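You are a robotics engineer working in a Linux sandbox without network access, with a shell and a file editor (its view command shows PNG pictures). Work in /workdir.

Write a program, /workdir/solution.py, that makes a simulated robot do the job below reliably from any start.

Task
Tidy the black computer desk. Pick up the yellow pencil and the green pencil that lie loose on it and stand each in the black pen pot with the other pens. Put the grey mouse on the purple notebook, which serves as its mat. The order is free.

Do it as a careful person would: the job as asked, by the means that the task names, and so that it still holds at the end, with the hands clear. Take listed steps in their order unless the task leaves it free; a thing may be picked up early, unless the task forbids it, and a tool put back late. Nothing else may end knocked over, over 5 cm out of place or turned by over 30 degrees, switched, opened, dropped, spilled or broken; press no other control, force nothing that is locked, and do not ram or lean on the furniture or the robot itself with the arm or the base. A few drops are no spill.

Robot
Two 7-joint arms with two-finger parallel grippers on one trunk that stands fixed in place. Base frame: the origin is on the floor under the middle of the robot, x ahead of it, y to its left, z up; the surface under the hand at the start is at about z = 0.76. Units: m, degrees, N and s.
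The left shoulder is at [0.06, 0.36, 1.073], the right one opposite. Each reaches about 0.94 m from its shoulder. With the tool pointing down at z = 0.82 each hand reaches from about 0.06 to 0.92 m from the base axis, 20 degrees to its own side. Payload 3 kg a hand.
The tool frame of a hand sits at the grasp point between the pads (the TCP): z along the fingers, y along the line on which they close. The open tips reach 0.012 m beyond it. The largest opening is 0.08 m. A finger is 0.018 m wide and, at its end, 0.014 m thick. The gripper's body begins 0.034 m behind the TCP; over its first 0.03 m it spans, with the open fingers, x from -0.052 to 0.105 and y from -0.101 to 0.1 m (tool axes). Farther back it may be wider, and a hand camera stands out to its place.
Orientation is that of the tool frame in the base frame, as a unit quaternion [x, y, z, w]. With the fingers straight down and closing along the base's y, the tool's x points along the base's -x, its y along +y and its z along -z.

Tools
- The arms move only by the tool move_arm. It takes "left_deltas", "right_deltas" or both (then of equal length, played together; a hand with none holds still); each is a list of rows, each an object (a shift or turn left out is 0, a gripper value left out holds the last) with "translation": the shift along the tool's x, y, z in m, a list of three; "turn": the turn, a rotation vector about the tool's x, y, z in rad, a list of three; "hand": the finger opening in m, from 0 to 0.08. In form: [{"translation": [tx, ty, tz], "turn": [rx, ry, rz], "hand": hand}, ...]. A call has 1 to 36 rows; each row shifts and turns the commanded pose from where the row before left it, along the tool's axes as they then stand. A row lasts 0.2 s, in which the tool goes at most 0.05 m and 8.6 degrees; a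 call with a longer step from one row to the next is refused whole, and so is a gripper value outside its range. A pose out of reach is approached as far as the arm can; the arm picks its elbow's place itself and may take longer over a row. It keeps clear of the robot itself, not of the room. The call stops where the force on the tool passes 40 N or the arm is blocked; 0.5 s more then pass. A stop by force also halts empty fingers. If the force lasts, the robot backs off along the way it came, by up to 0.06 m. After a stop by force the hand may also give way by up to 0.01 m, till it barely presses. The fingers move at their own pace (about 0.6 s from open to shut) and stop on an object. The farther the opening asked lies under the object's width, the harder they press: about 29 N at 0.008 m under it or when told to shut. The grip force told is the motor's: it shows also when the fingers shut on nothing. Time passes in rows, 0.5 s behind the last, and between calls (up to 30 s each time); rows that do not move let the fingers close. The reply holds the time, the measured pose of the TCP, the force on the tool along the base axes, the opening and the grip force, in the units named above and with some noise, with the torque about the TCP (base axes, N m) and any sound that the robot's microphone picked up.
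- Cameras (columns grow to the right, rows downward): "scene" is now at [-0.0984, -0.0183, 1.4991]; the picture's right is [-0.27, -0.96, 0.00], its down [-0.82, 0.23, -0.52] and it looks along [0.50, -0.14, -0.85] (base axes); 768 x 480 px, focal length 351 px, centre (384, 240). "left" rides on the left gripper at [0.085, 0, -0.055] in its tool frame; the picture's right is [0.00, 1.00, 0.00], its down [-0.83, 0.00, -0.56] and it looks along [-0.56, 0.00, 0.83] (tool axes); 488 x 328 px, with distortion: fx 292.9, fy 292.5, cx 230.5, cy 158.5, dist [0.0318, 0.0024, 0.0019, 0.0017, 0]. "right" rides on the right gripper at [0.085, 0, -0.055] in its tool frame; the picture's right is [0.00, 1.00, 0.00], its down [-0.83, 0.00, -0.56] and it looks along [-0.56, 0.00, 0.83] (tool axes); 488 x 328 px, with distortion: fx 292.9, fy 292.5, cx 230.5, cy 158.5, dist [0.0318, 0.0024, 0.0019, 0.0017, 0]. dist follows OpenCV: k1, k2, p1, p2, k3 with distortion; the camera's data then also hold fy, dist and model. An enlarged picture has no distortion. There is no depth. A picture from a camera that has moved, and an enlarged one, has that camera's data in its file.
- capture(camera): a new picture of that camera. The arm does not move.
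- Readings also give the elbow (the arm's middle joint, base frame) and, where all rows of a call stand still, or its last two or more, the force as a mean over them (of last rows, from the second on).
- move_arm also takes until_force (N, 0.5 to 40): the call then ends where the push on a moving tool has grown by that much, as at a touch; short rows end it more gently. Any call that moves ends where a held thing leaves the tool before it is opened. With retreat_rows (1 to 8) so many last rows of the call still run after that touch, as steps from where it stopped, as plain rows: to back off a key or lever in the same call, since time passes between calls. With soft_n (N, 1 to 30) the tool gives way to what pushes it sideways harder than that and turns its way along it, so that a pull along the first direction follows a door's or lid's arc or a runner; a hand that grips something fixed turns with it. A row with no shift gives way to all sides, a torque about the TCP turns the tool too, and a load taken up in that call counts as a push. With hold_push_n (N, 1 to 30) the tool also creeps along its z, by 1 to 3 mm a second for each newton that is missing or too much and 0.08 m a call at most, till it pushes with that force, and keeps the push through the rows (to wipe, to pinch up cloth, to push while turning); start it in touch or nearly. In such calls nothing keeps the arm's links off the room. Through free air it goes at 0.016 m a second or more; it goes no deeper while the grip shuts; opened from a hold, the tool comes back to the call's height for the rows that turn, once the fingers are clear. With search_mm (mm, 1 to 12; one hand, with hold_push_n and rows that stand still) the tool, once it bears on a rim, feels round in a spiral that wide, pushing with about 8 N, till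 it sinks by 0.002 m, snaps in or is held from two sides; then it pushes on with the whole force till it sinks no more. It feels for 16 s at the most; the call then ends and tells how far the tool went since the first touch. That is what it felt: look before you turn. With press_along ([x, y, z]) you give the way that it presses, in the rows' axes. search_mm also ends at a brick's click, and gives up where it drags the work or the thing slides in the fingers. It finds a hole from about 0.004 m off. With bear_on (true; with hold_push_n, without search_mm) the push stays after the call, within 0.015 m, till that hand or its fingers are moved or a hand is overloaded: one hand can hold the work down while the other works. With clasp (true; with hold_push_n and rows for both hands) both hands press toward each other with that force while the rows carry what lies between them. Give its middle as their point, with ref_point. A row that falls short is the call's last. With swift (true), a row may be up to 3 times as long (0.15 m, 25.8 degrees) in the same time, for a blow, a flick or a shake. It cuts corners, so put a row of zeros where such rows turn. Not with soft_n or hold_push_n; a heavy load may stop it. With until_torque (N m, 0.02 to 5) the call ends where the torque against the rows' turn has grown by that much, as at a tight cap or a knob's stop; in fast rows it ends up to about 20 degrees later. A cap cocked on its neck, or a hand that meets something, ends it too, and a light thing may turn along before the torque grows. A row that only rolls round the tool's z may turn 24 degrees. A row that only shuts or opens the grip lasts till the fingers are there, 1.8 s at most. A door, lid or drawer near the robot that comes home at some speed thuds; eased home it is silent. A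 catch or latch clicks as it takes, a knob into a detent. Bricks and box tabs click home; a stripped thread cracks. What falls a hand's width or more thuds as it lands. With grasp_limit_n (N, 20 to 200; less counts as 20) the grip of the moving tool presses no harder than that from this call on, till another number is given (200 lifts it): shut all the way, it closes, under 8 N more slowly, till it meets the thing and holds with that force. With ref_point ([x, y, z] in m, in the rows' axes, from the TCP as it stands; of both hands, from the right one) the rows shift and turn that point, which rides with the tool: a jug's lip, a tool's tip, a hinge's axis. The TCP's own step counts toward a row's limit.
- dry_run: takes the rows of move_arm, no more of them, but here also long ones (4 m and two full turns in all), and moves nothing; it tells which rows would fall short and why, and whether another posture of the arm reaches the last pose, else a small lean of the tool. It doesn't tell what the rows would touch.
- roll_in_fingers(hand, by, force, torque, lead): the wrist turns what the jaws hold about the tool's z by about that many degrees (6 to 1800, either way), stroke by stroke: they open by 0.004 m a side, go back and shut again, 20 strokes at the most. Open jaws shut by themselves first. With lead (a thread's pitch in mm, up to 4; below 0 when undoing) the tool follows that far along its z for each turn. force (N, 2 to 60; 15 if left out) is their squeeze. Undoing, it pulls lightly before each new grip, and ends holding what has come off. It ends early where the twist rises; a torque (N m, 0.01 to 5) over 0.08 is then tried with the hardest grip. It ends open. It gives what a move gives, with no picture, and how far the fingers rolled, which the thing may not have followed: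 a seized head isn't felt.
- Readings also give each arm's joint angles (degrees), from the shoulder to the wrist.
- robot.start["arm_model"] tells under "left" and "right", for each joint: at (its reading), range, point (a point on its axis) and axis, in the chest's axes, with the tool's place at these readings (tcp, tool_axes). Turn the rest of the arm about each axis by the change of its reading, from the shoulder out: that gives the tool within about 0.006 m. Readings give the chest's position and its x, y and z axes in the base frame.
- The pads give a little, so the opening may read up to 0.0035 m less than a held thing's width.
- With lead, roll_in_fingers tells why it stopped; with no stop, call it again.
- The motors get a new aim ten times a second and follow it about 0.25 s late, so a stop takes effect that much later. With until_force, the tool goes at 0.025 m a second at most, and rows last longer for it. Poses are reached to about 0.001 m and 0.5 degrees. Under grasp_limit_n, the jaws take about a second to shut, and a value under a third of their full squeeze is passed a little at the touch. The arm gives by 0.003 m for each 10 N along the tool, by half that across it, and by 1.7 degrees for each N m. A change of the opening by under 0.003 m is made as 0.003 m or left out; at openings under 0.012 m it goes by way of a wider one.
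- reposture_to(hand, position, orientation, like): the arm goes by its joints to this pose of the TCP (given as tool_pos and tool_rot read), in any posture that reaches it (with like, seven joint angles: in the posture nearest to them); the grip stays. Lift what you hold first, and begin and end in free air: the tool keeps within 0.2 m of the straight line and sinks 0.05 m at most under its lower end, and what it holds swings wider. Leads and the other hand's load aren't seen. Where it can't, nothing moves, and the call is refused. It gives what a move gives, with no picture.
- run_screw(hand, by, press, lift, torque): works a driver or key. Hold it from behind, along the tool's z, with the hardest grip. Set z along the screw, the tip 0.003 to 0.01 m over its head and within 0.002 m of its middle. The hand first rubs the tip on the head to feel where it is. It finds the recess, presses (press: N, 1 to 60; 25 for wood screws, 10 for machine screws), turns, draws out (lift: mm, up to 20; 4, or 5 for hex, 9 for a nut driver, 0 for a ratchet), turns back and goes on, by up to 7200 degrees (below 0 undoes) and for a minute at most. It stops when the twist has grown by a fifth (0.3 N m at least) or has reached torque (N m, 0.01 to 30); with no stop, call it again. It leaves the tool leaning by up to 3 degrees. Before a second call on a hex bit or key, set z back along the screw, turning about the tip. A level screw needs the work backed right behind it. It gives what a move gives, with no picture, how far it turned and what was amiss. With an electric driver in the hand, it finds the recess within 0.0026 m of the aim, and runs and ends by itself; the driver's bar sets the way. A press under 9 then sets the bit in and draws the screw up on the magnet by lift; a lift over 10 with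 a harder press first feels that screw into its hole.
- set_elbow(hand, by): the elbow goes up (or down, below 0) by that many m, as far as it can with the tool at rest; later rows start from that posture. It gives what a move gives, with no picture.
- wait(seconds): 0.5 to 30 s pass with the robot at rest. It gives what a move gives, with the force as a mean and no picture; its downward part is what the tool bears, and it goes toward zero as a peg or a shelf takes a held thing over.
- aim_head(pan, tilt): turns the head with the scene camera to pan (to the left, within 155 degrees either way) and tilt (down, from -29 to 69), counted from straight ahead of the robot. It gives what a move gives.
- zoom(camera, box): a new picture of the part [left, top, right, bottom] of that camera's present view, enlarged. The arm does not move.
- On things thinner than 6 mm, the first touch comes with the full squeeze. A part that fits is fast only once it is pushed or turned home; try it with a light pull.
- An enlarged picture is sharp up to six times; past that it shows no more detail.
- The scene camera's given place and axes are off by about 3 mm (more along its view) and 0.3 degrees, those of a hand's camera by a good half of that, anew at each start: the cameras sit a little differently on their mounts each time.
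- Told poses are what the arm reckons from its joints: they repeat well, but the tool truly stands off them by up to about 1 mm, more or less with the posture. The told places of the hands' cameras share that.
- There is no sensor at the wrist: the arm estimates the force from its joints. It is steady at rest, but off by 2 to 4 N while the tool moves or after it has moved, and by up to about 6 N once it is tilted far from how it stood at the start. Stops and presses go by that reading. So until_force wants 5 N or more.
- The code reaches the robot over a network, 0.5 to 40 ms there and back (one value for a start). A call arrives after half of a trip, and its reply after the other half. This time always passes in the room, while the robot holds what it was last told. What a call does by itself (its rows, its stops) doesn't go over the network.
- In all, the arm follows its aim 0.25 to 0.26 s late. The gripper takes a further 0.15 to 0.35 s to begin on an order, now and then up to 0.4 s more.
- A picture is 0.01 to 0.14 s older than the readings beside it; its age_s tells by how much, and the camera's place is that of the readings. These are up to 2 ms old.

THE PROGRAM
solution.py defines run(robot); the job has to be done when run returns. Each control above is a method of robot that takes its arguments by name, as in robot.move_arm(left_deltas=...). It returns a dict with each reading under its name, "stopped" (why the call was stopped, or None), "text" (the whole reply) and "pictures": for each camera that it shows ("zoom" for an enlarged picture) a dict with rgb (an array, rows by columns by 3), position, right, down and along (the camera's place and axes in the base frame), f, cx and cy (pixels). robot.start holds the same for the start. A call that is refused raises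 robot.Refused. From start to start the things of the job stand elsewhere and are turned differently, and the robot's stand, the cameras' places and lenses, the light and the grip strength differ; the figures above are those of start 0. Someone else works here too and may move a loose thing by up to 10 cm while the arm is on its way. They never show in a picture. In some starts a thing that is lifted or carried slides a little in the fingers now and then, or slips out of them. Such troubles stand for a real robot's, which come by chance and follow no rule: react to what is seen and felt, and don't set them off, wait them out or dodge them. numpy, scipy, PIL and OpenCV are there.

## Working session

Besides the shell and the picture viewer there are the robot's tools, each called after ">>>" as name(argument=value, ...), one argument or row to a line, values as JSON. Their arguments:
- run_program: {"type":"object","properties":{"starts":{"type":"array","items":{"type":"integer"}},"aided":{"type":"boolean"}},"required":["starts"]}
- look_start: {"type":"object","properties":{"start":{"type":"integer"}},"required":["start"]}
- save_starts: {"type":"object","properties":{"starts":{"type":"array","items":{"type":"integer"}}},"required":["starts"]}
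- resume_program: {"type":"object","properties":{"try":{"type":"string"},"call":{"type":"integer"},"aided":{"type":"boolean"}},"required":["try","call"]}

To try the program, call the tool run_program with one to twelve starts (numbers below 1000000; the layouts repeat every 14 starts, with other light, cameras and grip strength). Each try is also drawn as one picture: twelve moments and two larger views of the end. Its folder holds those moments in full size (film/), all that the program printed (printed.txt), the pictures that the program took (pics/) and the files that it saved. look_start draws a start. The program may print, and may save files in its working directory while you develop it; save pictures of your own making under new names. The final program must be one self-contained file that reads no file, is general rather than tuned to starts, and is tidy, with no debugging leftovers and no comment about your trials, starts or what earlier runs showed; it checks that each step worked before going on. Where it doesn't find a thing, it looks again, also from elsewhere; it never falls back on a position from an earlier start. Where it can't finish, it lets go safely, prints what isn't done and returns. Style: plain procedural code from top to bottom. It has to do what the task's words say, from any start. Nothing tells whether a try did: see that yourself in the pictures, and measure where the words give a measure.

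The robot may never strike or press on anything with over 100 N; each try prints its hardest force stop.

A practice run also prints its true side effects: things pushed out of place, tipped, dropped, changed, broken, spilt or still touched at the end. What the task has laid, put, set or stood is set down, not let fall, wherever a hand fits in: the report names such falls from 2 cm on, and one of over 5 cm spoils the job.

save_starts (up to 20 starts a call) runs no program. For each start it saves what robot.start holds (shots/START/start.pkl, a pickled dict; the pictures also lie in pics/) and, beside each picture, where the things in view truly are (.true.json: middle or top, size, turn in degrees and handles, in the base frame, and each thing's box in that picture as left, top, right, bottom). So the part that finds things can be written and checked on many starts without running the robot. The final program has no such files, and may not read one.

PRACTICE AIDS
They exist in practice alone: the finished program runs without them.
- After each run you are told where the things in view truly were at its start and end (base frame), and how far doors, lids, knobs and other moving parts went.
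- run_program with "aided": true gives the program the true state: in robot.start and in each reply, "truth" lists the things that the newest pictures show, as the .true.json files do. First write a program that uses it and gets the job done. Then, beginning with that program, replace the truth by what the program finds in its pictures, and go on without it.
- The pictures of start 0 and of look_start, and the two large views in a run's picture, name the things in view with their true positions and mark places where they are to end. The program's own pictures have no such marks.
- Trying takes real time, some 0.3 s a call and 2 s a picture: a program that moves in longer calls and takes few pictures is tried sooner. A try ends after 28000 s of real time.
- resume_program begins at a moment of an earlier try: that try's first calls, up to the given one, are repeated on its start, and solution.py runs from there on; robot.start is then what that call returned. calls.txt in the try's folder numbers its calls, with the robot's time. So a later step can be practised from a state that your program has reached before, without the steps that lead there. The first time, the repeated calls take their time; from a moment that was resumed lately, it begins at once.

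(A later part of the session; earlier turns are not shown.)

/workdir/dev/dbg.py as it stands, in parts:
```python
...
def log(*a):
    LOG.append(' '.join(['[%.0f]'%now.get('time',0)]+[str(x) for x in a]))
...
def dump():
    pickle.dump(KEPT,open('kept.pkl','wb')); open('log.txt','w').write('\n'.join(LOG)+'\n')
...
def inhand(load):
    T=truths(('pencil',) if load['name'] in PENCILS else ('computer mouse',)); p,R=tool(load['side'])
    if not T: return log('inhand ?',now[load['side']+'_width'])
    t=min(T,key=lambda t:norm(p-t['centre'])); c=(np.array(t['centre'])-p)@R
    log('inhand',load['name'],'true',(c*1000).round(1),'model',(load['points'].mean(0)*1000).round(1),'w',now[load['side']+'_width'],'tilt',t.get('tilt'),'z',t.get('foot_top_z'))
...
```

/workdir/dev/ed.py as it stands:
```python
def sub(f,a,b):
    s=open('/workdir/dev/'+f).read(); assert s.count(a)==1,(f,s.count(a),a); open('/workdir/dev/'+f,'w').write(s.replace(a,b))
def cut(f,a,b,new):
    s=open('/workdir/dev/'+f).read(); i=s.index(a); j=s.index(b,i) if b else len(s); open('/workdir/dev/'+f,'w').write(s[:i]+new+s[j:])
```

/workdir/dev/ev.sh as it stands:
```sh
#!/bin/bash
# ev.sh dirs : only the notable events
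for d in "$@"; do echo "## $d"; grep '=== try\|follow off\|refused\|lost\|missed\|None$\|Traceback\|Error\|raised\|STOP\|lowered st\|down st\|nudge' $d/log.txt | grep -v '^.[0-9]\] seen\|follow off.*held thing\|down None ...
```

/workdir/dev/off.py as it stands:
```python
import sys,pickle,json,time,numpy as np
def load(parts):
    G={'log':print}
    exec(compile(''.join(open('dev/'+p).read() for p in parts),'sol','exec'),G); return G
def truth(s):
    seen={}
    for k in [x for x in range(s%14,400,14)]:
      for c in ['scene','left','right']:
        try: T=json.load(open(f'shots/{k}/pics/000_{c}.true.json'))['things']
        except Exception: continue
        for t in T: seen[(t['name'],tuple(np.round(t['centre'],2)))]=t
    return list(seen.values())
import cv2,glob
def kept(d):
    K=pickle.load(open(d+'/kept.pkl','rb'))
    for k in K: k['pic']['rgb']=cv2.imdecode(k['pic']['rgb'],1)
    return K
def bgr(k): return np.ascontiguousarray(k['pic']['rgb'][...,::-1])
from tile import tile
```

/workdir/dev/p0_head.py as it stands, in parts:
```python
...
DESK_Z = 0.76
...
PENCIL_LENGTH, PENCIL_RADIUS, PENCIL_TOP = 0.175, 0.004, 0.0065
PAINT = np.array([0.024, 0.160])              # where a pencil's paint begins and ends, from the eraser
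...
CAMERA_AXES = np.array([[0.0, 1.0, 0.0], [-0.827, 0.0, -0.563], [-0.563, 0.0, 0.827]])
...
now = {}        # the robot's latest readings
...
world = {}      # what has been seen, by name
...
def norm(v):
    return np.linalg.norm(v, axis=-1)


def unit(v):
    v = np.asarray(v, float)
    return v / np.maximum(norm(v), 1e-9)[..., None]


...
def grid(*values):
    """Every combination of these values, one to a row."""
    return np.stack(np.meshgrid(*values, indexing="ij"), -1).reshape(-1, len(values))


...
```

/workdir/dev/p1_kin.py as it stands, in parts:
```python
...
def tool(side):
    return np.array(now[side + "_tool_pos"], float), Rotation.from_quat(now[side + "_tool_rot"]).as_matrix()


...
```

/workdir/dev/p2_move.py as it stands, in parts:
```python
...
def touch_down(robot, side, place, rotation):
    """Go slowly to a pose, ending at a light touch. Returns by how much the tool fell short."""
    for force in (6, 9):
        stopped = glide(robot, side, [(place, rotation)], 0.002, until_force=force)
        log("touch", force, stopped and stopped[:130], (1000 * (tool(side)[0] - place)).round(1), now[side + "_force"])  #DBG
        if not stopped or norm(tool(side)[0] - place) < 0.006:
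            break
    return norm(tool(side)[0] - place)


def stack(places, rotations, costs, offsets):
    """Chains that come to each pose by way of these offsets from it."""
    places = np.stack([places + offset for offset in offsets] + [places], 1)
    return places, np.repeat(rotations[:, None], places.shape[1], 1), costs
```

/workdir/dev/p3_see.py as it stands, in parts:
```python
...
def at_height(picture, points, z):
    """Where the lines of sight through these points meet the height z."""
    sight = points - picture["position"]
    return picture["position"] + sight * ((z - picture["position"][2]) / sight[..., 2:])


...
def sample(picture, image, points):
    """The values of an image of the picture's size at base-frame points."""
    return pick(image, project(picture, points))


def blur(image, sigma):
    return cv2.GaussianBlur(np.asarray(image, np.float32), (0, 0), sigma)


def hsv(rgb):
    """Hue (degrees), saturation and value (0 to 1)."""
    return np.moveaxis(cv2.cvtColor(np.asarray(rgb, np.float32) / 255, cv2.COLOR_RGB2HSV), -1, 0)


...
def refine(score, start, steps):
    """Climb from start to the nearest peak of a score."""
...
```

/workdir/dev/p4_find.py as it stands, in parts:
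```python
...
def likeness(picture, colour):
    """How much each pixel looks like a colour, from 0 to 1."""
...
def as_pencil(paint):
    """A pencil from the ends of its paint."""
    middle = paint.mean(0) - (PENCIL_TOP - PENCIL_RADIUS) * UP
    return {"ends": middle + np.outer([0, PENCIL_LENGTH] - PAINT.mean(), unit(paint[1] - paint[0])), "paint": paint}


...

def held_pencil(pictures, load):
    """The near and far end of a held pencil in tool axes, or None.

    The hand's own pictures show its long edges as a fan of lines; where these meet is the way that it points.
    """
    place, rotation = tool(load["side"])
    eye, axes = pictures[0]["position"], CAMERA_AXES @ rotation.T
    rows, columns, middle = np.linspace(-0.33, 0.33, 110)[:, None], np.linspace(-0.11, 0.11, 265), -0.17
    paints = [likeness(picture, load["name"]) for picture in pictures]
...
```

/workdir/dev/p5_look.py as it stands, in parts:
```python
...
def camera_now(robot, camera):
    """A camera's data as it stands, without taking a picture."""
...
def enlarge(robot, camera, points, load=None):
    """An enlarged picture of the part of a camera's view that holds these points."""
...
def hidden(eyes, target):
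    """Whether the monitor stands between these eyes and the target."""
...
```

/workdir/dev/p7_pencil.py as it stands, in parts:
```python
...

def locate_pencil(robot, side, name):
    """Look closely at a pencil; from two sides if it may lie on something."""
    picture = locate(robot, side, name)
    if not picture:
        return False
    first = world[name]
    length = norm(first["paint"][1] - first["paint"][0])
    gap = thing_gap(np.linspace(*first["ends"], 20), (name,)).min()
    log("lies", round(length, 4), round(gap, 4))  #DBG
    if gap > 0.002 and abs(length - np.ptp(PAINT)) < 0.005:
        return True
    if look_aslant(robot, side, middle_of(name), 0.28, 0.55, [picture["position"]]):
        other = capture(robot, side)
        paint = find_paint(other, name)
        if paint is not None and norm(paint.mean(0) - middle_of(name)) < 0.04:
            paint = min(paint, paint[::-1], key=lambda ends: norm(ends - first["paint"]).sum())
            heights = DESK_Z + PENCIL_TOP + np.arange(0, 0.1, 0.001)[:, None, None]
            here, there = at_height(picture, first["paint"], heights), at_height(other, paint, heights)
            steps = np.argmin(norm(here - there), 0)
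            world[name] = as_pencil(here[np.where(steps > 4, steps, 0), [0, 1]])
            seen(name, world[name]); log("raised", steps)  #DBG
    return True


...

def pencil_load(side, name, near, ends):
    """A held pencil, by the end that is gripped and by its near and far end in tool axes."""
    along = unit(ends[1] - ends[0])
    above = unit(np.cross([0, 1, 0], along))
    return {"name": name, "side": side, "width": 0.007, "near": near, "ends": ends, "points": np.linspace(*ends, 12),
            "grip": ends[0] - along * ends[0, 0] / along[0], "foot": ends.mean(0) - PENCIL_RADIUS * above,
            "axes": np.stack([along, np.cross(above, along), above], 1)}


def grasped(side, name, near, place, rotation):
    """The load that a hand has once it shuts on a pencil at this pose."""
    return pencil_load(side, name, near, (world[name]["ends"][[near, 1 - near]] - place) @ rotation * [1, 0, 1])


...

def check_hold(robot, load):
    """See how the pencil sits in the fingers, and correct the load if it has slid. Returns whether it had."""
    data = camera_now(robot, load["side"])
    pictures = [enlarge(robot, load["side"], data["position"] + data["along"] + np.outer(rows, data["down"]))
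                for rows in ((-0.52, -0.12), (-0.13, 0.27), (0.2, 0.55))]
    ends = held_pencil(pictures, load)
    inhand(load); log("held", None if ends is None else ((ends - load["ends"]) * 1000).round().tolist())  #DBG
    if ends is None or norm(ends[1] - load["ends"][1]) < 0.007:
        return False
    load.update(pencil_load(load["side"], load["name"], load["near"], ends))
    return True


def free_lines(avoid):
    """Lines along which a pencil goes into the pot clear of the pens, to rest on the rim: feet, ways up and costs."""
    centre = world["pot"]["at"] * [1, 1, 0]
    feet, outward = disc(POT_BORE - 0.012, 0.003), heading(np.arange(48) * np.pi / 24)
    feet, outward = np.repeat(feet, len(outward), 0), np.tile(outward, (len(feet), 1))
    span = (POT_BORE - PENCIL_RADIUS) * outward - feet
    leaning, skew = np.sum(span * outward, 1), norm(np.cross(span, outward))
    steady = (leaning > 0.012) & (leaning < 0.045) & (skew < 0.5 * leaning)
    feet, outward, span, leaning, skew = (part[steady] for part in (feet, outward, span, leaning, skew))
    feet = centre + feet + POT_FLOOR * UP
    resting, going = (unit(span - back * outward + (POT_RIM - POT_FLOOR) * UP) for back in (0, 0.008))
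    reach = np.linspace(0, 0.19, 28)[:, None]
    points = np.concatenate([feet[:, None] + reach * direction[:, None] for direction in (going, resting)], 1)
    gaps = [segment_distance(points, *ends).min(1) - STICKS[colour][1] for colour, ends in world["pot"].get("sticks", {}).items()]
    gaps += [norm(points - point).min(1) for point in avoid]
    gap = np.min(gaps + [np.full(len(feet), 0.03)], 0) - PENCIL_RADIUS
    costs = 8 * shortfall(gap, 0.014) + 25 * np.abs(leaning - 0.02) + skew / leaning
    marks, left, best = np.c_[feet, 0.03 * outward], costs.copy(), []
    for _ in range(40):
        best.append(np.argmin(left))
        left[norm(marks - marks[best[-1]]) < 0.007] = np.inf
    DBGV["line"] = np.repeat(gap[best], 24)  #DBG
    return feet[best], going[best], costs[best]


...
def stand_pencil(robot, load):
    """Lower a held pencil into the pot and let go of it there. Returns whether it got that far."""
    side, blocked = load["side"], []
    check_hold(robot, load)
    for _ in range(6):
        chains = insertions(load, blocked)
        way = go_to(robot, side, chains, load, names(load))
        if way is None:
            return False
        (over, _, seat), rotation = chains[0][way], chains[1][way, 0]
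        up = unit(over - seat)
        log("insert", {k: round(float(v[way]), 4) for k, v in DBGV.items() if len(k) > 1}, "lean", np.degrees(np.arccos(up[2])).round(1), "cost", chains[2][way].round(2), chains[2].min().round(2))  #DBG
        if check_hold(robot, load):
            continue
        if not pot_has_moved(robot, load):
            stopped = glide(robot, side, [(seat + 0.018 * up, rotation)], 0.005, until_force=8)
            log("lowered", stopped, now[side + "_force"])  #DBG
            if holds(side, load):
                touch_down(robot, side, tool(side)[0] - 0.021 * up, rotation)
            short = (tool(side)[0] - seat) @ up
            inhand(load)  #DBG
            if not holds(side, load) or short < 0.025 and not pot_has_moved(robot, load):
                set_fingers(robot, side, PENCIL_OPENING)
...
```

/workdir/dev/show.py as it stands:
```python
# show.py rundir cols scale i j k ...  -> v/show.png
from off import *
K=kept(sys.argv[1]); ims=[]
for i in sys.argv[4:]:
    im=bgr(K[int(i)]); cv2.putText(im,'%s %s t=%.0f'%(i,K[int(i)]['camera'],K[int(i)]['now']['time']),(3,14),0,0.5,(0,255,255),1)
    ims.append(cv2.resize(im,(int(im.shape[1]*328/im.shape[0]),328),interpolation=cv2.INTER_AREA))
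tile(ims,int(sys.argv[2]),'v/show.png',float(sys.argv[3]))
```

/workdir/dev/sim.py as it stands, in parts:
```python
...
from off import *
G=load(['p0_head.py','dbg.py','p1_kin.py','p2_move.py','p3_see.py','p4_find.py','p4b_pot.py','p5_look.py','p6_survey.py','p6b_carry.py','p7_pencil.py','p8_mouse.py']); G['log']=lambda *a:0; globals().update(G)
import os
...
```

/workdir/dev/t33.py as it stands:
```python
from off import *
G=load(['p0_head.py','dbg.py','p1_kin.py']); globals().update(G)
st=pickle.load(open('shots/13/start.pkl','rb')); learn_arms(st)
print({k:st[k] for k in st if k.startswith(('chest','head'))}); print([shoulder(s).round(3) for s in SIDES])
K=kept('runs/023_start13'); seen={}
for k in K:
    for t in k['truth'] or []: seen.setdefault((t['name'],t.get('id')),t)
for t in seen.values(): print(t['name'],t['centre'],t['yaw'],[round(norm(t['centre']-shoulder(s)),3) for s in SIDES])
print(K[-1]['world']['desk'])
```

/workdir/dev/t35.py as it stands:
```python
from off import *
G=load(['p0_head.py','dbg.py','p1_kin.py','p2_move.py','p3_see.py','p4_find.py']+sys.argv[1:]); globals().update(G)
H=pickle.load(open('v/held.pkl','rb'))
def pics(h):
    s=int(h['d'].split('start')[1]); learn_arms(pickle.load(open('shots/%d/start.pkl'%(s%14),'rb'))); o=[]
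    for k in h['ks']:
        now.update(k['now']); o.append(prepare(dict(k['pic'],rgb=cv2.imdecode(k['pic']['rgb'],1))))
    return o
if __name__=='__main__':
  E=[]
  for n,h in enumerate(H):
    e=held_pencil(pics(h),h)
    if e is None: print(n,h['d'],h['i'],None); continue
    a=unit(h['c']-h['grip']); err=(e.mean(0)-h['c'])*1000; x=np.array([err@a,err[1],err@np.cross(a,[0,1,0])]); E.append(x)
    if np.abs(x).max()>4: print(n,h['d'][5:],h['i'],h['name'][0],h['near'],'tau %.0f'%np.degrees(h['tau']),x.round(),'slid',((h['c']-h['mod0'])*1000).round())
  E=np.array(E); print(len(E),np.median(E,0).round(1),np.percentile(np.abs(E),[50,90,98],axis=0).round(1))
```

View /workdir/v/a.png

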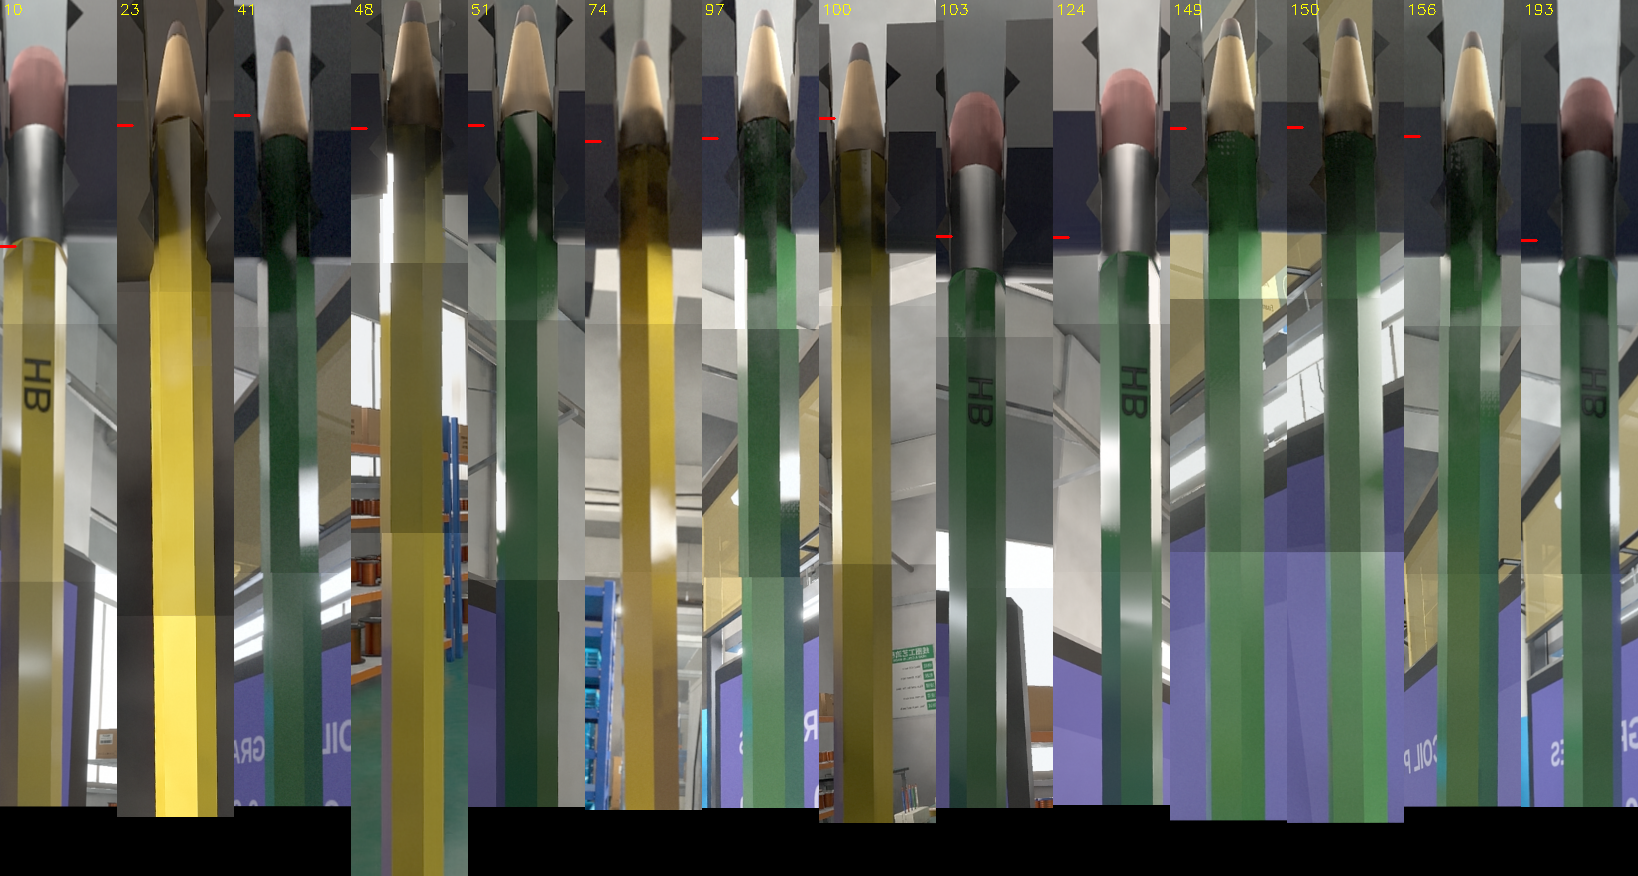

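```bash
cd /workdir; cat > dev/t37.py <<'E'
from t35 import *
import os
# cache strips in pencil-angle parametrisation
S=np.array([[ (h['c']-h['mod0'])@unit(h['mod0']-h['grip']), (h['c']-h['mod0'])[1], (h['c']-h['mod0'])@np.cross(unit(h['mod0']-h['grip']),[0,1,0])] for h in H])*1000
print('along',np.sort(S[:,0]).round()[[0,1,2,3,5,-6,-4,-3,-2,-1]]); print('y',np.sort(S[:,1]).round()[[0,1,2,3,5,-6,-4,-3,-2,-1]]); print('rot',np.sort(S[:,2]).round()[:8],np.sort(S[:,2]).round()[-22:])
print([(n,H[n]['d'][5:],S[n,2].round()) for n in np.argsort(-S[:,2])[:14]])
C=[]
for h in H:
    C.append([{k:(p[k].astype(np.float16) if k in('colour',) else p[k]) for k in ('position','right','down','along','f','cx','cy','colour')} for p in pics(h)])
pickle.dump(C,open('v/heldpics.pkl','wb'))
E
python3 dev/t37.py
```

```text
along [-87.  -4.  -3.  -3.  -2.   3.  10.  12.  12.  14.]
y [-46.  -2.  -2.  -2.  -2.   1.   2.   2.   2.   3.]
rot [-1. -1. -1. -1. -1. -1. -1. -1.] [ 3.  3.  3.  4.  4.  4.  4.  4.  4.  5.  5.  5.  5.  6.  6.  6.  6.  7.
  7.  7.  8. 19.]
[(np.int64(58), '024_start32', np.float64(19.0)), (np.int64(29), '021_start8', np.float64(8.0)), (np.int64(126), '028_start52', np.float64(7.0)), (np.int64(159), '029_start59', np.float64(7.0)), (np.int64(120), '028_start51', np.float64(7.0)), (np.int64(119), '028_start51', np.float64(6.0)), (np.int64(197), '029_start68', np.float64(6.0)), (np.int64(160), '029_start59', np.float64(6.0)), (np.int64(198), '029_start68', np.float64(6.0)), (np.int64(125), '028_start52', np.float64(5.0)), (np.int64(87), '028_start43', np.float64(5.0)), (np.int64(20), '021_start2', np.float64(5.0)), (np.int64(88), '028_start43', np.float64(5.0)), (np.int64(32), '021_start8', np.float64(4.0))]
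```

```bash
cd /workdir; cat > dev/t38.py <<'E'
from t35 import *
import os
C=pickle.load(open('v/heldpics.pkl','rb'))
def get(n):
    h=H[n]; now.update(h['ks'][-1]['now']); P=[dict(p,colour=p['colour'].astype(np.float32)) for p in C[n]]
    for p in P: p['hsv']=hsv(p['colour'])
    return h,P
def curve(h,P,angles,mode):
    place,rot=tool(h['side'])
    paints=[likeness(p,h['name']) for p in P]
    edges=[norm(cv2.Sobel(blur(np.sqrt(p['colour']),1),cv2.CV_32F,1,0,ksize=1)) for p in P]
    if mode&1: edges=[np.minimum(e,0.5) for e in edges]
    if mode&2: edges=[np.sqrt(e) for e in edges]
    edges=[e*cv2.dilate(blur(q,2),np.ones((1,11))) for e,q in zip(edges,paints)]
    eye,axes=P[0]['position'],CAMERA_AXES@rot.T
    rows, columns, middle = np.linspace(-0.33, 0.33, 110)[:, None], np.linspace(-0.11, 0.11, 265), -0.17
    out=[]
    for a in angles:
        d=-CAMERA_AXES@np.array([np.cos(a),0,np.sin(a)]); taper=d[2]/(d[1]-middle*d[2]); b=[]
        for slope in (-0.012,-0.006,0,0.006,0.012):
            fan=np.stack(np.broadcast_arrays(columns*(1-taper*rows)+slope*rows,rows+middle,1.0),-1)
            strip=np.max([sample(p,e,eye+0.1*fan@axes) for p,e in zip(P,edges)],0)
            b.append(np.sum(np.mean(strip/(strip.mean(1,keepdims=True)+0.01),0)**2))
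        out.append(max(b))
    return np.array(out)
if __name__=='__main__':
    S=np.array([(h['c']-h['mod0'])@unit(h['mod0']-h['grip']) for h in H]); print([(n,H[n]['d'][5:],H[n]['near'],round(S[n],3)) for n in np.flatnonzero(S>0.005)])
    im=np.full((900,1500,3),255,np.uint8)
    for j,n in enumerate([124,149,151,153,150,29,126,159,120,41,75,81,52,92,20]):
        h,P=get(n); v=h['c']-h['grip']; t=np.arctan2(v[2],v[0]); A=np.radians(np.arange(-20,50,1.0))
        x0,y0=j%5*300,j//5*300
        for mode,col in ((0,(0,0,255)),(1,(0,160,0)),(2,(255,0,0))):
            c=curve(h,P,t+A,mode); c=(c/c.max())
            cv2.polylines(im,[np.c_[x0+10+4*np.arange(len(A)),y0+20+(1-c)*500].clip(0,[1500,y0+295]).astype(np.int32)],False,col)
        cv2.line(im,(x0+90,y0),(x0+90,y0+290),(0,0,0)); cv2.putText(im,str(n),(x0+5,y0+15),0,0.5,(0,0,0))
    cv2.imwrite('v/a.png',im)
E
time python3 dev/t38.py
```

```text
[(np.int64(11), '021_start11', 1, np.float64(0.01)), (np.int64(12), '021_start11', 1, np.float64(0.014)), (np.int64(182), '029_start64', 1, np.float64(0.012)), (np.int64(183), '029_start64', 1, np.float64(0.012))]
real	1m0.277s
user	0m59.329s
sys	0m0.469s
```

View /workdir/v/a.png

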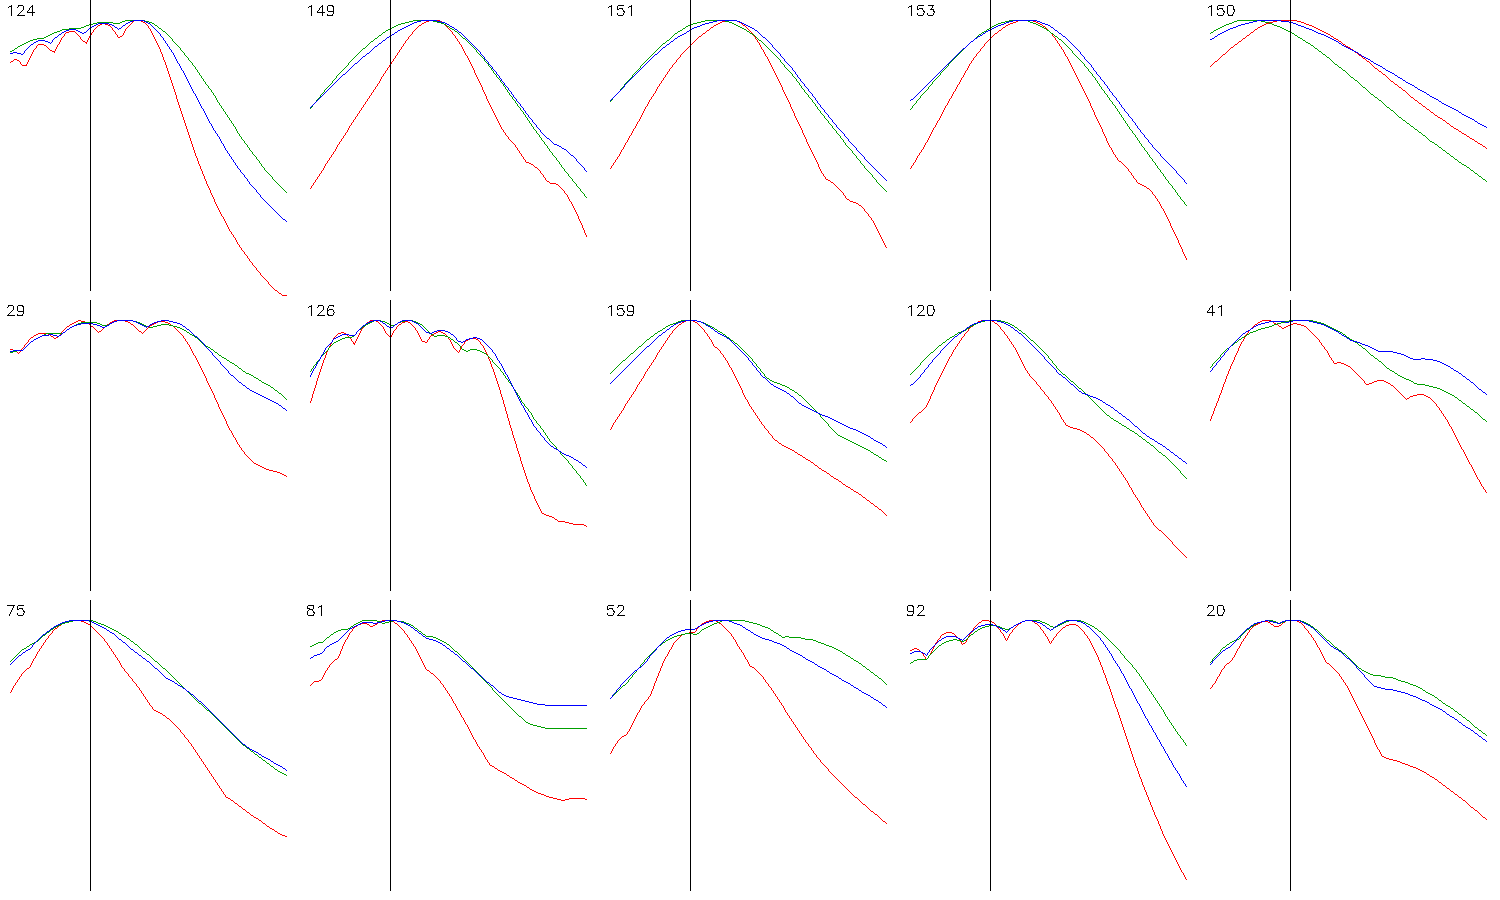

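```bash
cd /workdir; grep -n "inhand\|held\|seen.*pencil\|grasp\|lies\|touch\|STOP" runs/029_start64/log.txt | cut -c1-170 | sed -n 1,50p
```

```text
13:[7] seen yellow pencil [ 0.312 -0.106  0.765] 0 err [-8 -5  1] yaw 0 tilt 0
14:[7] seen green pencil None
16:[7] seen green pencil [0.517 0.205 0.765] 0 err [-8 -4  1] yaw -1 tilt 0
35:[33] seen yellow pencil [ 0.555 -0.184  0.843] 0.0 err [235 -83  79] yaw -111 tilt 0
36:[33] seen green pencil [ 0.528 -0.194  0.851] 0.0 err [208 -93  87] yaw -142 tilt 0
41:[40] seen yellow pencil [ 0.32  -0.103  0.764] 0 err [ 0 -2  0] yaw 0 tilt 0
42:[40] lies 0.135 0.0322
45:[44] seen yellow pencil None
48:[47] seen yellow pencil [ 0.338 -0.075  0.764] 0 err [ -2 -19   0] yaw -180 tilt 0
49:[47] lies 0.1205 0.0154
52:[50] seen yellow pencil [ 0.338 -0.075  0.764] 0 err [ -2 -19   0] yaw -180 tilt 0
56:[60] seen yellow pencil [ 0.34  -0.068  0.764] 0 err [  0 -12   0] yaw -180 tilt 0
57:[60] grasp 6 6 4.51 4.51 2.83
58:[64] touch 6 stopped in row 13 (right hand): the force on the tool passed its limit at 43 N (the readings are from after the stop); the command [-0.3 -0.6  1.5] [0.6, 
63:[67] inhand yellow pencil true [83.7  1.8  8.4] model [72.1  0.   9. ] w 0.0053 tilt 1 z [0.78, 0.787]
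64:[67] held [[1.0, -0.0, -0.0], [1.0, 5.0, 1.0]]
70:[93] inhand yellow pencil true [84.1  1.3  9.1] model [72.1  0.   9. ] w 0.0053 tilt 93 z [0.942, 1.114]
71:[93] held [[1.0, -0.0, -0.0], [1.0, 4.0, 1.0]]
75:[104] touch 6 stopped in row 6 (right hand): the force on the tool changed by as much as was asked; the commanded pose now lies on the row's lin [-1.  -0.7 14.1] [-1.4
76:[105] touch 9 stopped in row 4 (right hand): the force on the tool changed by as much as was asked; the commanded pose now lies on the row's lin [-0.8  0.1 14.2] [-2.3
77:[105] inhand yellow pencil true [84.5  2.   8.4] model [72.1  0.   9. ] w 0.0053 tilt 92 z [0.764, 0.936]
96:[139] seen yellow pencil [ 0.54  -0.209  0.85 ] 0.5 err [ 2 -1  0] yaw -10 tilt 95
97:[139] seen green pencil [ 0.528 -0.194  0.851] 0.0 err [-10  14   1] yaw -91 tilt 95
119:[172] seen yellow pencil [ 0.538 -0.209  0.85 ] 0.53 err [ 0 -1  0] yaw -11 tilt 95
120:[172] seen green pencil [ 0.528 -0.193  0.851] 0.0 err [-10  15   1] yaw -91 tilt 95
125:[181] seen green pencil [0.525 0.21  0.764] 0 err [0 1 0] yaw 0 tilt 0
126:[181] lies 0.136 0.0389
129:[186] seen green pencil [0.526 0.21  0.764] 0 err [1 1 0] yaw 0 tilt 0
130:[186] grasp 0 0 0.0 0.0 0.0
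131:[190] touch 6 None [ 0.6 -0.   1.2] [-0.8, -1.7, 1.7]
136:[193] inhand green pencil true [70.  -0.3 22.5] model [70.8  0.  22.3] w 0.0068 tilt 0 z [0.779, 0.787]
137:[193] held [[-1.0, 0.0, -0.0], [-1.0, -1.0, 1.0]]
143:[220] inhand green pencil true [70.7 -0.1 22.6] model [70.8  0.  22.3] w 0.0068 tilt 93 z [0.955, 1.128]
144:[220] held [[-1.0, -0.0, -1.0], [-2.0, 1.0, 3.0]]
148:[232] touch 6 None [0.2 0.2 0.6] [-0.6, 1.2, -2.8]
149:[232] inhand green pencil true [70.6 -1.1 22.7] model [70.8  0.  22.3] w 0.0068 tilt 93 z [0.764, 0.937]
168:[256] seen yellow pencil [ 0.538 -0.207  0.85 ] 0.52 err [0 1 0] yaw -6 tilt 95
169:[256] seen green pencil [ 0.555 -0.156  0.849] 0.34 err [1 0 1] yaw 176 tilt 101
191:[323] inhand mouse true [11.1 -0.2  6.3] model [ 4.1  0.9 -0. ] w 0.0629 tilt 0 z [0.803, 0.841]
193:[327] touch 6 None [0.9 0.1 3. ] [-0.9, -1.1, 5.9]
```

```bash
cd /workdir; cat > dev/t39.py <<'E'
import sys,os
MODES=[int(x) for x in sys.argv[1:]]; sys.argv=sys.argv[:1]
from t38 import *
cv2.setNumThreads(1)
def est(h,P,mode):
    place,rot=tool(h['side'])
    paints=[likeness(p,h['name']) for p in P]
    g=[cv2.Sobel(blur(np.sqrt(p['colour']) if not mode&16 else 4*np.log(p['colour']+15),1),cv2.CV_32F,1,0,ksize=1) for p in P]
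    edges=[norm(x) for x in g]
    if mode&2: edges=[np.sqrt(e) for e in edges]
    if mode&8: edges=[np.maximum(blur(e,0.7)-blur(e,3),0) for e in edges]
    edges=[e*cv2.dilate(blur(q,2),np.ones((1,11 if not mode&32 else 31))) for e,q in zip(edges,paints)]
    eye,axes=P[0]['position'],CAMERA_AXES@rot.T
    rows, columns, middle = np.linspace(-0.33, 0.33, 110)[:, None], np.linspace(-0.11, 0.11, 265), -0.17
    if mode&64: rows=np.linspace(-0.33,0.42,125)[:,None]
    if mode&128: rows=np.linspace(-0.33,0.68,140)[:,None]
    def sharp(x):
        d=-CAMERA_AXES@np.array([np.cos(x[0]),0,np.sin(x[0])]); taper=d[2]/(d[1]-middle*d[2])
        fan=np.stack(np.broadcast_arrays(columns*(1-taper*rows)+x[1]*rows,rows+middle,1.0),-1)
        strip=np.max([sample(p,e,eye+0.1*fan@axes) for p,e in zip(P,edges)],0)
        prof=np.mean(strip/(strip.mean(1,keepdims=True)+0.01),0)
        if mode&4: prof=prof-ndimage.gaussian_filter1d(prof,5)
        return np.sum(prof**2)
    tries=grid(h['tau']+np.radians(np.arange(-6,22,3)),[-0.012,-0.006,0,0.006,0.012])
    x,_=refine(sharp,max(tries,key=sharp),[0.03,0.004]); return x[0]
for mode in MODES:
    E=[]
    for n in range(len(H)):
        if n in(58,11,12,182,183): continue
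        h,P=get(n); v=h['c']-h['grip']; E.append((np.degrees(est(h,P,mode)-np.arctan2(v[2],v[0])),n))
    E=np.array(E); e=E[:,0]; print(mode,'bias %.1f'%np.median(e),np.percentile(np.abs(e),[50,80,90,95,98,100]).round(1),[(int(n),round(x)) for x,n in E if abs(x)>4],flush=True)
E
sed -i 's/^C=pickle/C=pickle/' dev/t38.py; (timeout 560 python3 dev/t39.py 0 4 8 16 > v/o1.txt &  timeout 560 python3 dev/t39.py 2 32 36 128 > v/o2.txt; wait); cat v/o1.txt v/o2.txt
```

```text
0 bias 0.0 [ 0.6  1.3  2.   3.2  4.7 51.7] [(77, -4), (124, 52), (149, 11), (151, 10), (153, 10)]
4 bias -0.0 [ 0.6  1.2  1.9  2.6  5.2 41.6] [(77, -5), (124, 42), (149, 11), (151, 10), (153, 10)]
8 bias -0.0 [ 0.6  1.3  1.6  2.4  5.4 11.6] [(77, -5), (124, 12), (149, 11), (151, 11), (153, 10)]
16 bias 0.0 [ 0.7  1.4  2.1  3.2  5.6 56.7] [(77, -5), (124, 57), (149, 11), (151, 10), (153, 10)]
2 bias 0.2 [ 0.7  1.3  2.3  3.7  9.  53.7] [(29, 9), (52, 5), (92, 22), (124, 54), (149, 10), (151, 9), (153, 9), (181, 6)]
32 bias 0.1 [ 0.6  1.2  1.6  2.3  5.3 10.3] [(75, -5), (124, 10), (149, 10), (151, 9), (153, 9)]
36 bias 0.1 [ 0.6  1.1  1.6  2.1  3.2 10.9] [(124, 9), (149, 11), (151, 10)]
128 bias 0.0 [ 0.6  1.   1.6  2.4  3.7 77.8] [(124, 78), (149, 8), (153, 8)]
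```

```bash
cd /workdir; python3 - <<'E'
s=open('dev/t39.py').read()
s=s.replace("    edges=[e*cv2.dilate","    if not mode&256: edges=[e*cv2.dilate")
open('dev/t39.py','w').write(s)
E
(timeout 570 python3 dev/t39.py 164 172 100 > v/o1.txt &  timeout 570 python3 dev/t39.py 388 396 260 > v/o2.txt; wait); cat v/o1.txt v/o2.txt
```

```text
164 bias 0.2 [ 0.5  1.   1.5  1.8  2.7 15.1] [(124, 15), (149, 11), (151, 10)]
172 bias 0.1 [ 0.5  1.   1.3  1.8 10.3 19. ] [(44, 19), (75, -4), (77, 12), (124, 16), (149, 11), (151, 10)]
100 bias 0.2 [ 0.6  1.1  1.3  1.6  2.2 14.7] [(124, 15), (149, 11), (151, 11)]
388 bias 0.0 [ 0.7  1.4  1.9  2.5  3.6 21.4] [(52, 21), (149, 9), (166, -5)]
396 bias -0.1 [0.7 1.4 1.7 2.2 2.8 9.4] [(149, 9), (151, 9), (166, -6)]
260 bias 0.2 [ 0.6  1.2  1.6  2.   2.5 12.8] [(10, 13), (149, 9)]
```

```bash
cd /workdir; for d in runs/028_start49 runs/029_start58 runs/029_start64; do echo "## $d"; grep -B3 -A3 "passed its limit" $d/log.txt | cut -c1-260; done; grep -h "touch 6" runs/02[89]*/log.txt | sed 's/stopped in row.*: the force on the tool/F/; s/; the comm.* \[\(.*\)\] \[/ [\1] [/' | cut -c1-100 | awk '{print}' | grep -c .; grep -h "touch 6 st" runs/02[89]*/log.txt | wc -l
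```

```text
## runs/028_start49
## runs/029_start58
[151] pic 26 left 
[151] seen green pencil [0.351 0.273 0.764] 0 err [1 0 0] yaw 1 tilt 0
[151] grasp 70 70 5.4 5.4 0.0
[155] STOP call stopped in row 13 (left hand): the force on the tool passed its limit at 40 N (the readings are from after the stop); the commanded pose is now the me [array([0.379, 0.338, 0.774]), array([ 0.386, -0.409,  1.263])]
[155] touch 6 stopped in row 13 (left hand): the force on the tool passed its limit at 40 N (the readings are from after the stop); the commande [0.4 0.1 1. ] [-0.5, 0.6, 1.9]
[157] shut 0.0062 32.5
[158] pic 27 left 
[158] pic 28 left 
## runs/029_start64
[60] pic 12 right 
[60] seen yellow pencil [ 0.34  -0.068  0.764] 0 err [  0 -12   0] yaw -180 tilt 0
[60] grasp 6 6 4.51 4.51 2.83
[64] touch 6 stopped in row 13 (right hand): the force on the tool passed its limit at 43 N (the readings are from after the stop); the command [-0.3 -0.6  1.5] [0.6, -1.0, 0.5]
[66] shut 0.0053 24.9
[67] pic 13 right 
[67] pic 14 right 
139
65
```

```bash
cd /workdir; python3 dev/show.py runs/029_start64 3 1 8 9 10 11 12; grep -n "pic\b" runs/029_start64/log.txt | sed -n 9,14p; sed -n 38,62p runs/029_start64/log.txt | cut -c1-120
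```

```text
40:[40] pic 8 right 
44:[44] pic 9 right 
47:[47] pic 10 right 
51:[50] pic 11 right 
55:[60] pic 12 right 
60:[67] pic 13 right 
[33] mount right [ 0.5 -0.5  0.3]
[36] path right [(np.float64(1.5), 0, 2)]
[40] pic 8 right 
[40] seen yellow pencil [ 0.32  -0.103  0.764] 0 err [ 0 -2  0] yaw 0 tilt 0
[40] lies 0.135 0.0322
[40] path right [(np.float64(1.8), 0, 1)]
[44] pic 9 right 
[44] seen yellow pencil None
[45] path right [(np.float64(1.3), 0, 1)]
[47] pic 10 right 
[47] seen yellow pencil [ 0.338 -0.075  0.764] 0 err [ -2 -19   0] yaw -180 tilt 0
[47] lies 0.1205 0.0154
[47] path right [(np.float64(1.3), 0, 2)]
[50] pic 11 right 
[50] seen yellow pencil [ 0.338 -0.075  0.764] 0 err [ -2 -19   0] yaw -180 tilt 0
[50] raised [0 0]
[50] path right [(np.float64(7.0), 0, 5)]
[60] pic 12 right 
[60] seen yellow pencil [ 0.34  -0.068  0.764] 0 err [  0 -12   0] yaw -180 tilt 0
[60] grasp 6 6 4.51 4.51 2.83
[64] touch 6 stopped in row 13 (right hand): the force on the tool passed its limit at 43 N (the readings are from after
[66] shut 0.0053 24.9
[67] pic 13 right 
[67] pic 14 right 
[67] pic 15 right 
```

View /workdir/v/show.png

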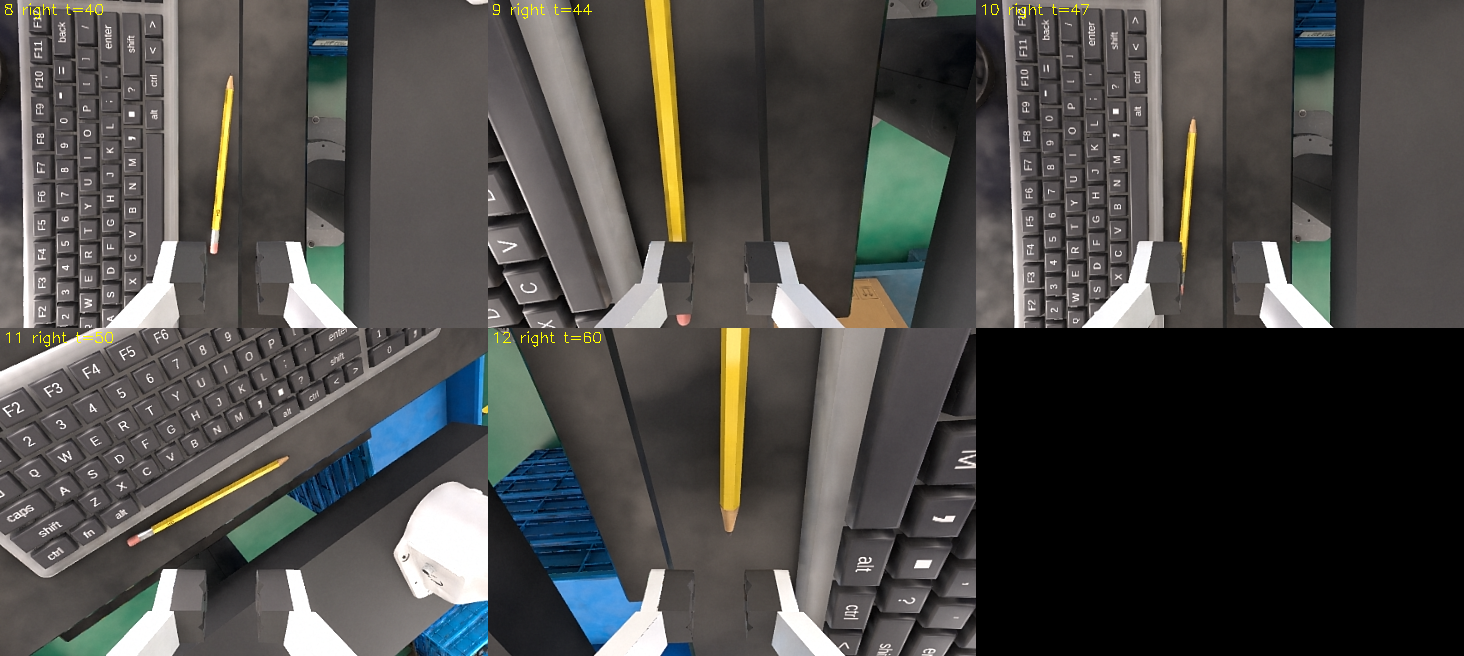

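```bash
cd /workdir/dev; cp -r /workdir/dev /workdir/v/dev_029; python3 - <<'E'
from ed import *
s=open('p4_find.py').read()
s=s[:s.index('def held_pencil')]+'''def held_direction(pictures, load):
    """The way that a held pencil points, in tool axes.

    The hand's own pictures show its long edges as a fan of lines, which meet in that direction.
    """
    eye, axes = pictures[0]["position"], CAMERA_AXES @ tool(load["side"])[1].T
    rows, columns, middle = np.linspace(-0.33, 0.42, 125)[:, None], np.linspace(-0.11, 0.11, 265), -0.17
    edges = [norm(cv2.Sobel(blur(np.sqrt(picture["colour"]), 1), cv2.CV_32F, 1, 0, ksize=1))
             * cv2.dilate(blur(likeness(picture, load["name"]), 2), np.ones((1, 31))) for picture in pictures]

    def direction(x):
        return unit([np.cos(x[0]), x[1], np.sin(x[0])])

    def sharpness(x):
        right, down, ahead = CAMERA_AXES @ direction(x)
        taper, slope = np.array([ahead, right]) / (down - middle * ahead)
        fan = np.stack(np.broadcast_arrays(columns * (1 - taper * rows) + slope * rows, rows + middle, 1.0), -1)
        strip = np.max([sample(picture, image, eye + 0.1 * fan @ axes) for picture, image in zip(pictures, edges)], 0)
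        profile = np.mean(strip / (strip.mean(1, keepdims=True) + 0.01), 0)
        return np.sum((profile - ndimage.gaussian_filter1d(profile, 5)) ** 2)

    tries = grid(np.arcsin(load["axes"][2, 0]) + np.radians(np.arange(-12, 22, 3)), np.linspace(-0.012, 0.012, 5))
    return direction(refine(sharpness, max(tries, key=sharpness), [0.03, 0.004])[0])


'''
open('p4_find.py','w').write(s)
sub('p7_pencil.py','''def pencil_load(side, name, near, ends):
    """A held pencil, by the end that is gripped and by its near and far end in tool axes."""''','''def pencil_load(side, name, ends):
    """A held pencil, by its near and far end in tool axes."""''')
sub('p7_pencil.py','''"width": 0.007, "near": near, "ends": ends, "points": np.linspace(*ends, 12),
            "grip": ends[0] - along * ends[0, 0] / along[0], "foot": ends.mean(0) - PENCIL_RADIUS * above,
            "axes": np.stack([along, np.cross(above, along), above], 1)}''','''"width": 0.007, "ends": ends, "points": np.linspace(*ends, 12),
            "foot": ends.mean(0) - PENCIL_RADIUS * above, "axes": np.stack([along, np.cross(above, along), above], 1)}''')
sub('p7_pencil.py','pencil_load(side, name, near, (world','pencil_load(side, name, (world')
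cut('p7_pencil.py','def check_hold','def free_lines','''def check_hold(robot, load, earlier):
    """See how the pencil sits in the fingers, and correct the load if it has slid. Returns whether it had.

    Glare can mislead a look. So the way that it pointed before a correction is kept, and has a vote in the next look.
    """
    data = camera_now(robot, load["side"])
    pictures = [enlarge(robot, load["side"], data["position"] + data["along"] + np.outer(rows, data["down"]))
                for rows in ((-0.52, -0.12), (-0.13, 0.27))]
    believed, along = load["axes"][:, 0], held_direction(pictures, load)
    inhand(load); log("held", np.degrees(np.arcsin([believed[2], along[2], along[1]])).round(1))  #DBG
    if earlier:
        along = unit(np.median([earlier[0], believed, along], 0))
    if norm(along - believed) < 0.04:
        return False
    earlier.append(believed)
    reach = load["ends"][:, :1] / believed[0]
    load.update(pencil_load(load["side"], load["name"], load["ends"] + reach * (along - believed)))
    return True


''')
sub('p7_pencil.py','''    side, blocked = load["side"], []
    check_hold(robot, load)
    for _ in range(6):''','''    side, blocked, earlier = load["side"], [], []
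    for _ in range(8):''')
sub('p7_pencil.py','''        if check_hold(robot, load):
            continue
''','''        if len(earlier) < 2 and check_hold(robot, load, earlier):
            continue
        earlier = []
''')
sub('p7_pencil.py','''            paint = min(paint, paint[::-1], key=lambda ends: norm(ends - first["paint"]).sum())
            heights = DESK_Z + PENCIL_TOP + np.arange(0, 0.1, 0.001)[:, None, None]
            here, there = at_height(picture, first["paint"], heights), at_height(other, paint, heights)
            steps = np.argmin(norm(here - there), 0)
            world[name] = as_pencil(here[np.where(steps > 4, steps, 0), [0, 1]])
''','''            matched = min(paint, paint[::-1], key=lambda ends: norm(ends - first["paint"]).sum())
            heights = DESK_Z + PENCIL_TOP + np.arange(0, 0.1, 0.001)[:, None, None]
            here, there = at_height(picture, first["paint"], heights), at_height(other, matched, heights)
            steps = np.argmin(norm(here - there), 0)
            raised = here[np.where(steps > 4, steps, 0), [0, 1]]
            world[name] = as_pencil(raised if length_error(raised) < length_error(paint) + 0.005 else paint)
''')
sub('p7_pencil.py','''    length = norm(first["paint"][1] - first["paint"][0])
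''','')
sub('p7_pencil.py','round(length, 4)','round(length_error(first["paint"]), 4)')
sub('p7_pencil.py','abs(length - np.ptp(PAINT)) < 0.005','length_error(first["paint"]) < 0.005')
sub('p7_pencil.py','''def locate_pencil(robot, side, name):
    """Look closely at a pencil; from two sides if it may lie on something."""''','''def length_error(paint):
    return abs(norm(paint[1] - paint[0]) - np.ptp(PAINT))


def locate_pencil(robot, side, name):
    """Look closely at a pencil; from two sides if it may lie on something or be partly hidden."""''')
sub('p2_move.py','[(place, rotation)], 0.002, until_force=force','[(place, rotation)], 0.001, until_force=force')
E
cd ..; cat > dev/t35b.py <<'E'
from t38 import *
E=[]
for n in range(len(H)):
    if n in(58,11,12,182,183): continue
    h,P=get(n); v=unit(h['c']-h['grip']); t=h['tau']
    a=held_direction(P[:2],dict(h,axes=np.array([[np.cos(t)],[0],[np.sin(t)]]))); E.append((np.degrees(np.arcsin(a[2])-np.arcsin(v[2])),np.degrees(a[1]-v[1]),n))
E=np.array(E); print(np.median(E[:,:2],0),np.percentile(np.abs(E[:,:2]),[50,80,90,95,98,100],axis=0).T.round(1),[(int(n),round(x)) for x,y,n in E if abs(x)>3])
E
time python3 dev/t35b.py; python3 dev/t33.py; grep -h "lost" runs/02[789]*/log.txt | wc -l; dev/ev.sh runs/02[789]* | grep -B1 "lost\|nudge\|missed" | cut -c1-250
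```

```text
[0.14893912 0.0378132 ] [[ 0.5  1.1  1.4  1.7  2.3 11.3]
 [ 0.3  0.6  0.8  0.9  1.2  2.1]] [(75, -4), (124, 11), (149, 11), (151, 11)]
{'chest position': [0.0, -0.0, 1.073], 'chest axes': [[1.0, 0.0, 0.0], [0.0, 1.0, 0.0], [0.0, 0.0, 1.0]], 'head pan, tilt': [81.4, 39.0]}
[array([0.06 , 0.36 , 1.073]), array([ 0.06 , -0.36 ,  1.073])]
pencil [0.157, 1.222, 0.764] 135.0 [np.float64(0.921), np.float64(1.615)]
notebook [-0.007, 0.834, 0.766] 118.0 [np.float64(0.569), np.float64(1.235)]
pen pot [-0.016, 1.063, 0.809] 45.0 [np.float64(0.755), np.float64(1.449)]
computer mouse [-0.058, 1.342, 0.779] 154.0 [np.float64(1.032), np.float64(1.731)]
pen [0.012, 1.057, 0.835] 164.0 [np.float64(0.738), np.float64(1.438)]
marker pen [-0.029, 1.053, 0.831] 151.0 [np.float64(0.739), np.float64(1.436)]
keyboard [0.118, 1.112, 0.773] 135.0 [np.float64(0.812), np.float64(1.503)]
{'at': array([1.50465137e-04, 1.01383359e+00, 7.60000000e-01]), 'yaw': np.float64(-2.362255989651422)}
1

[8] === try yellow [50] STOP call stopped in row 5 (right hand): the held thing left the tool; the [50] missed yellow 0.0
--

[7] === try yellow [35] seen yellow None [50] nudge 42 -0.06 [90] refused [ 95. -38. -82. 163. -107. 51. -31.] it found no way there;
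[154] === try green [183] STOP call stopped in row 5 (right hand): the held thing left the tool; the [183] missed green 0.0
[186] === try green [273] held None
[317] === try mouse [376] STOP call r held thing left the tool; the commanded pose is now the measur [383] lost mouse [ 0.567 -0.437 0.823]
--

[8] === try yellow [73] nudge 54 -0.02
--

[7] === try yellow [44] seen yellow None [83] nudge 43 0.74
--
[228] === try mouse
[304] === try green [353] nudge None False x2
[364] === try green [390] nudge None False x2
[401] === try green [425] nudge None False x2
[436] === try green [460] nudge None False
real	1m35.585s
user	1m33.429s
sys	0m1.440s
```

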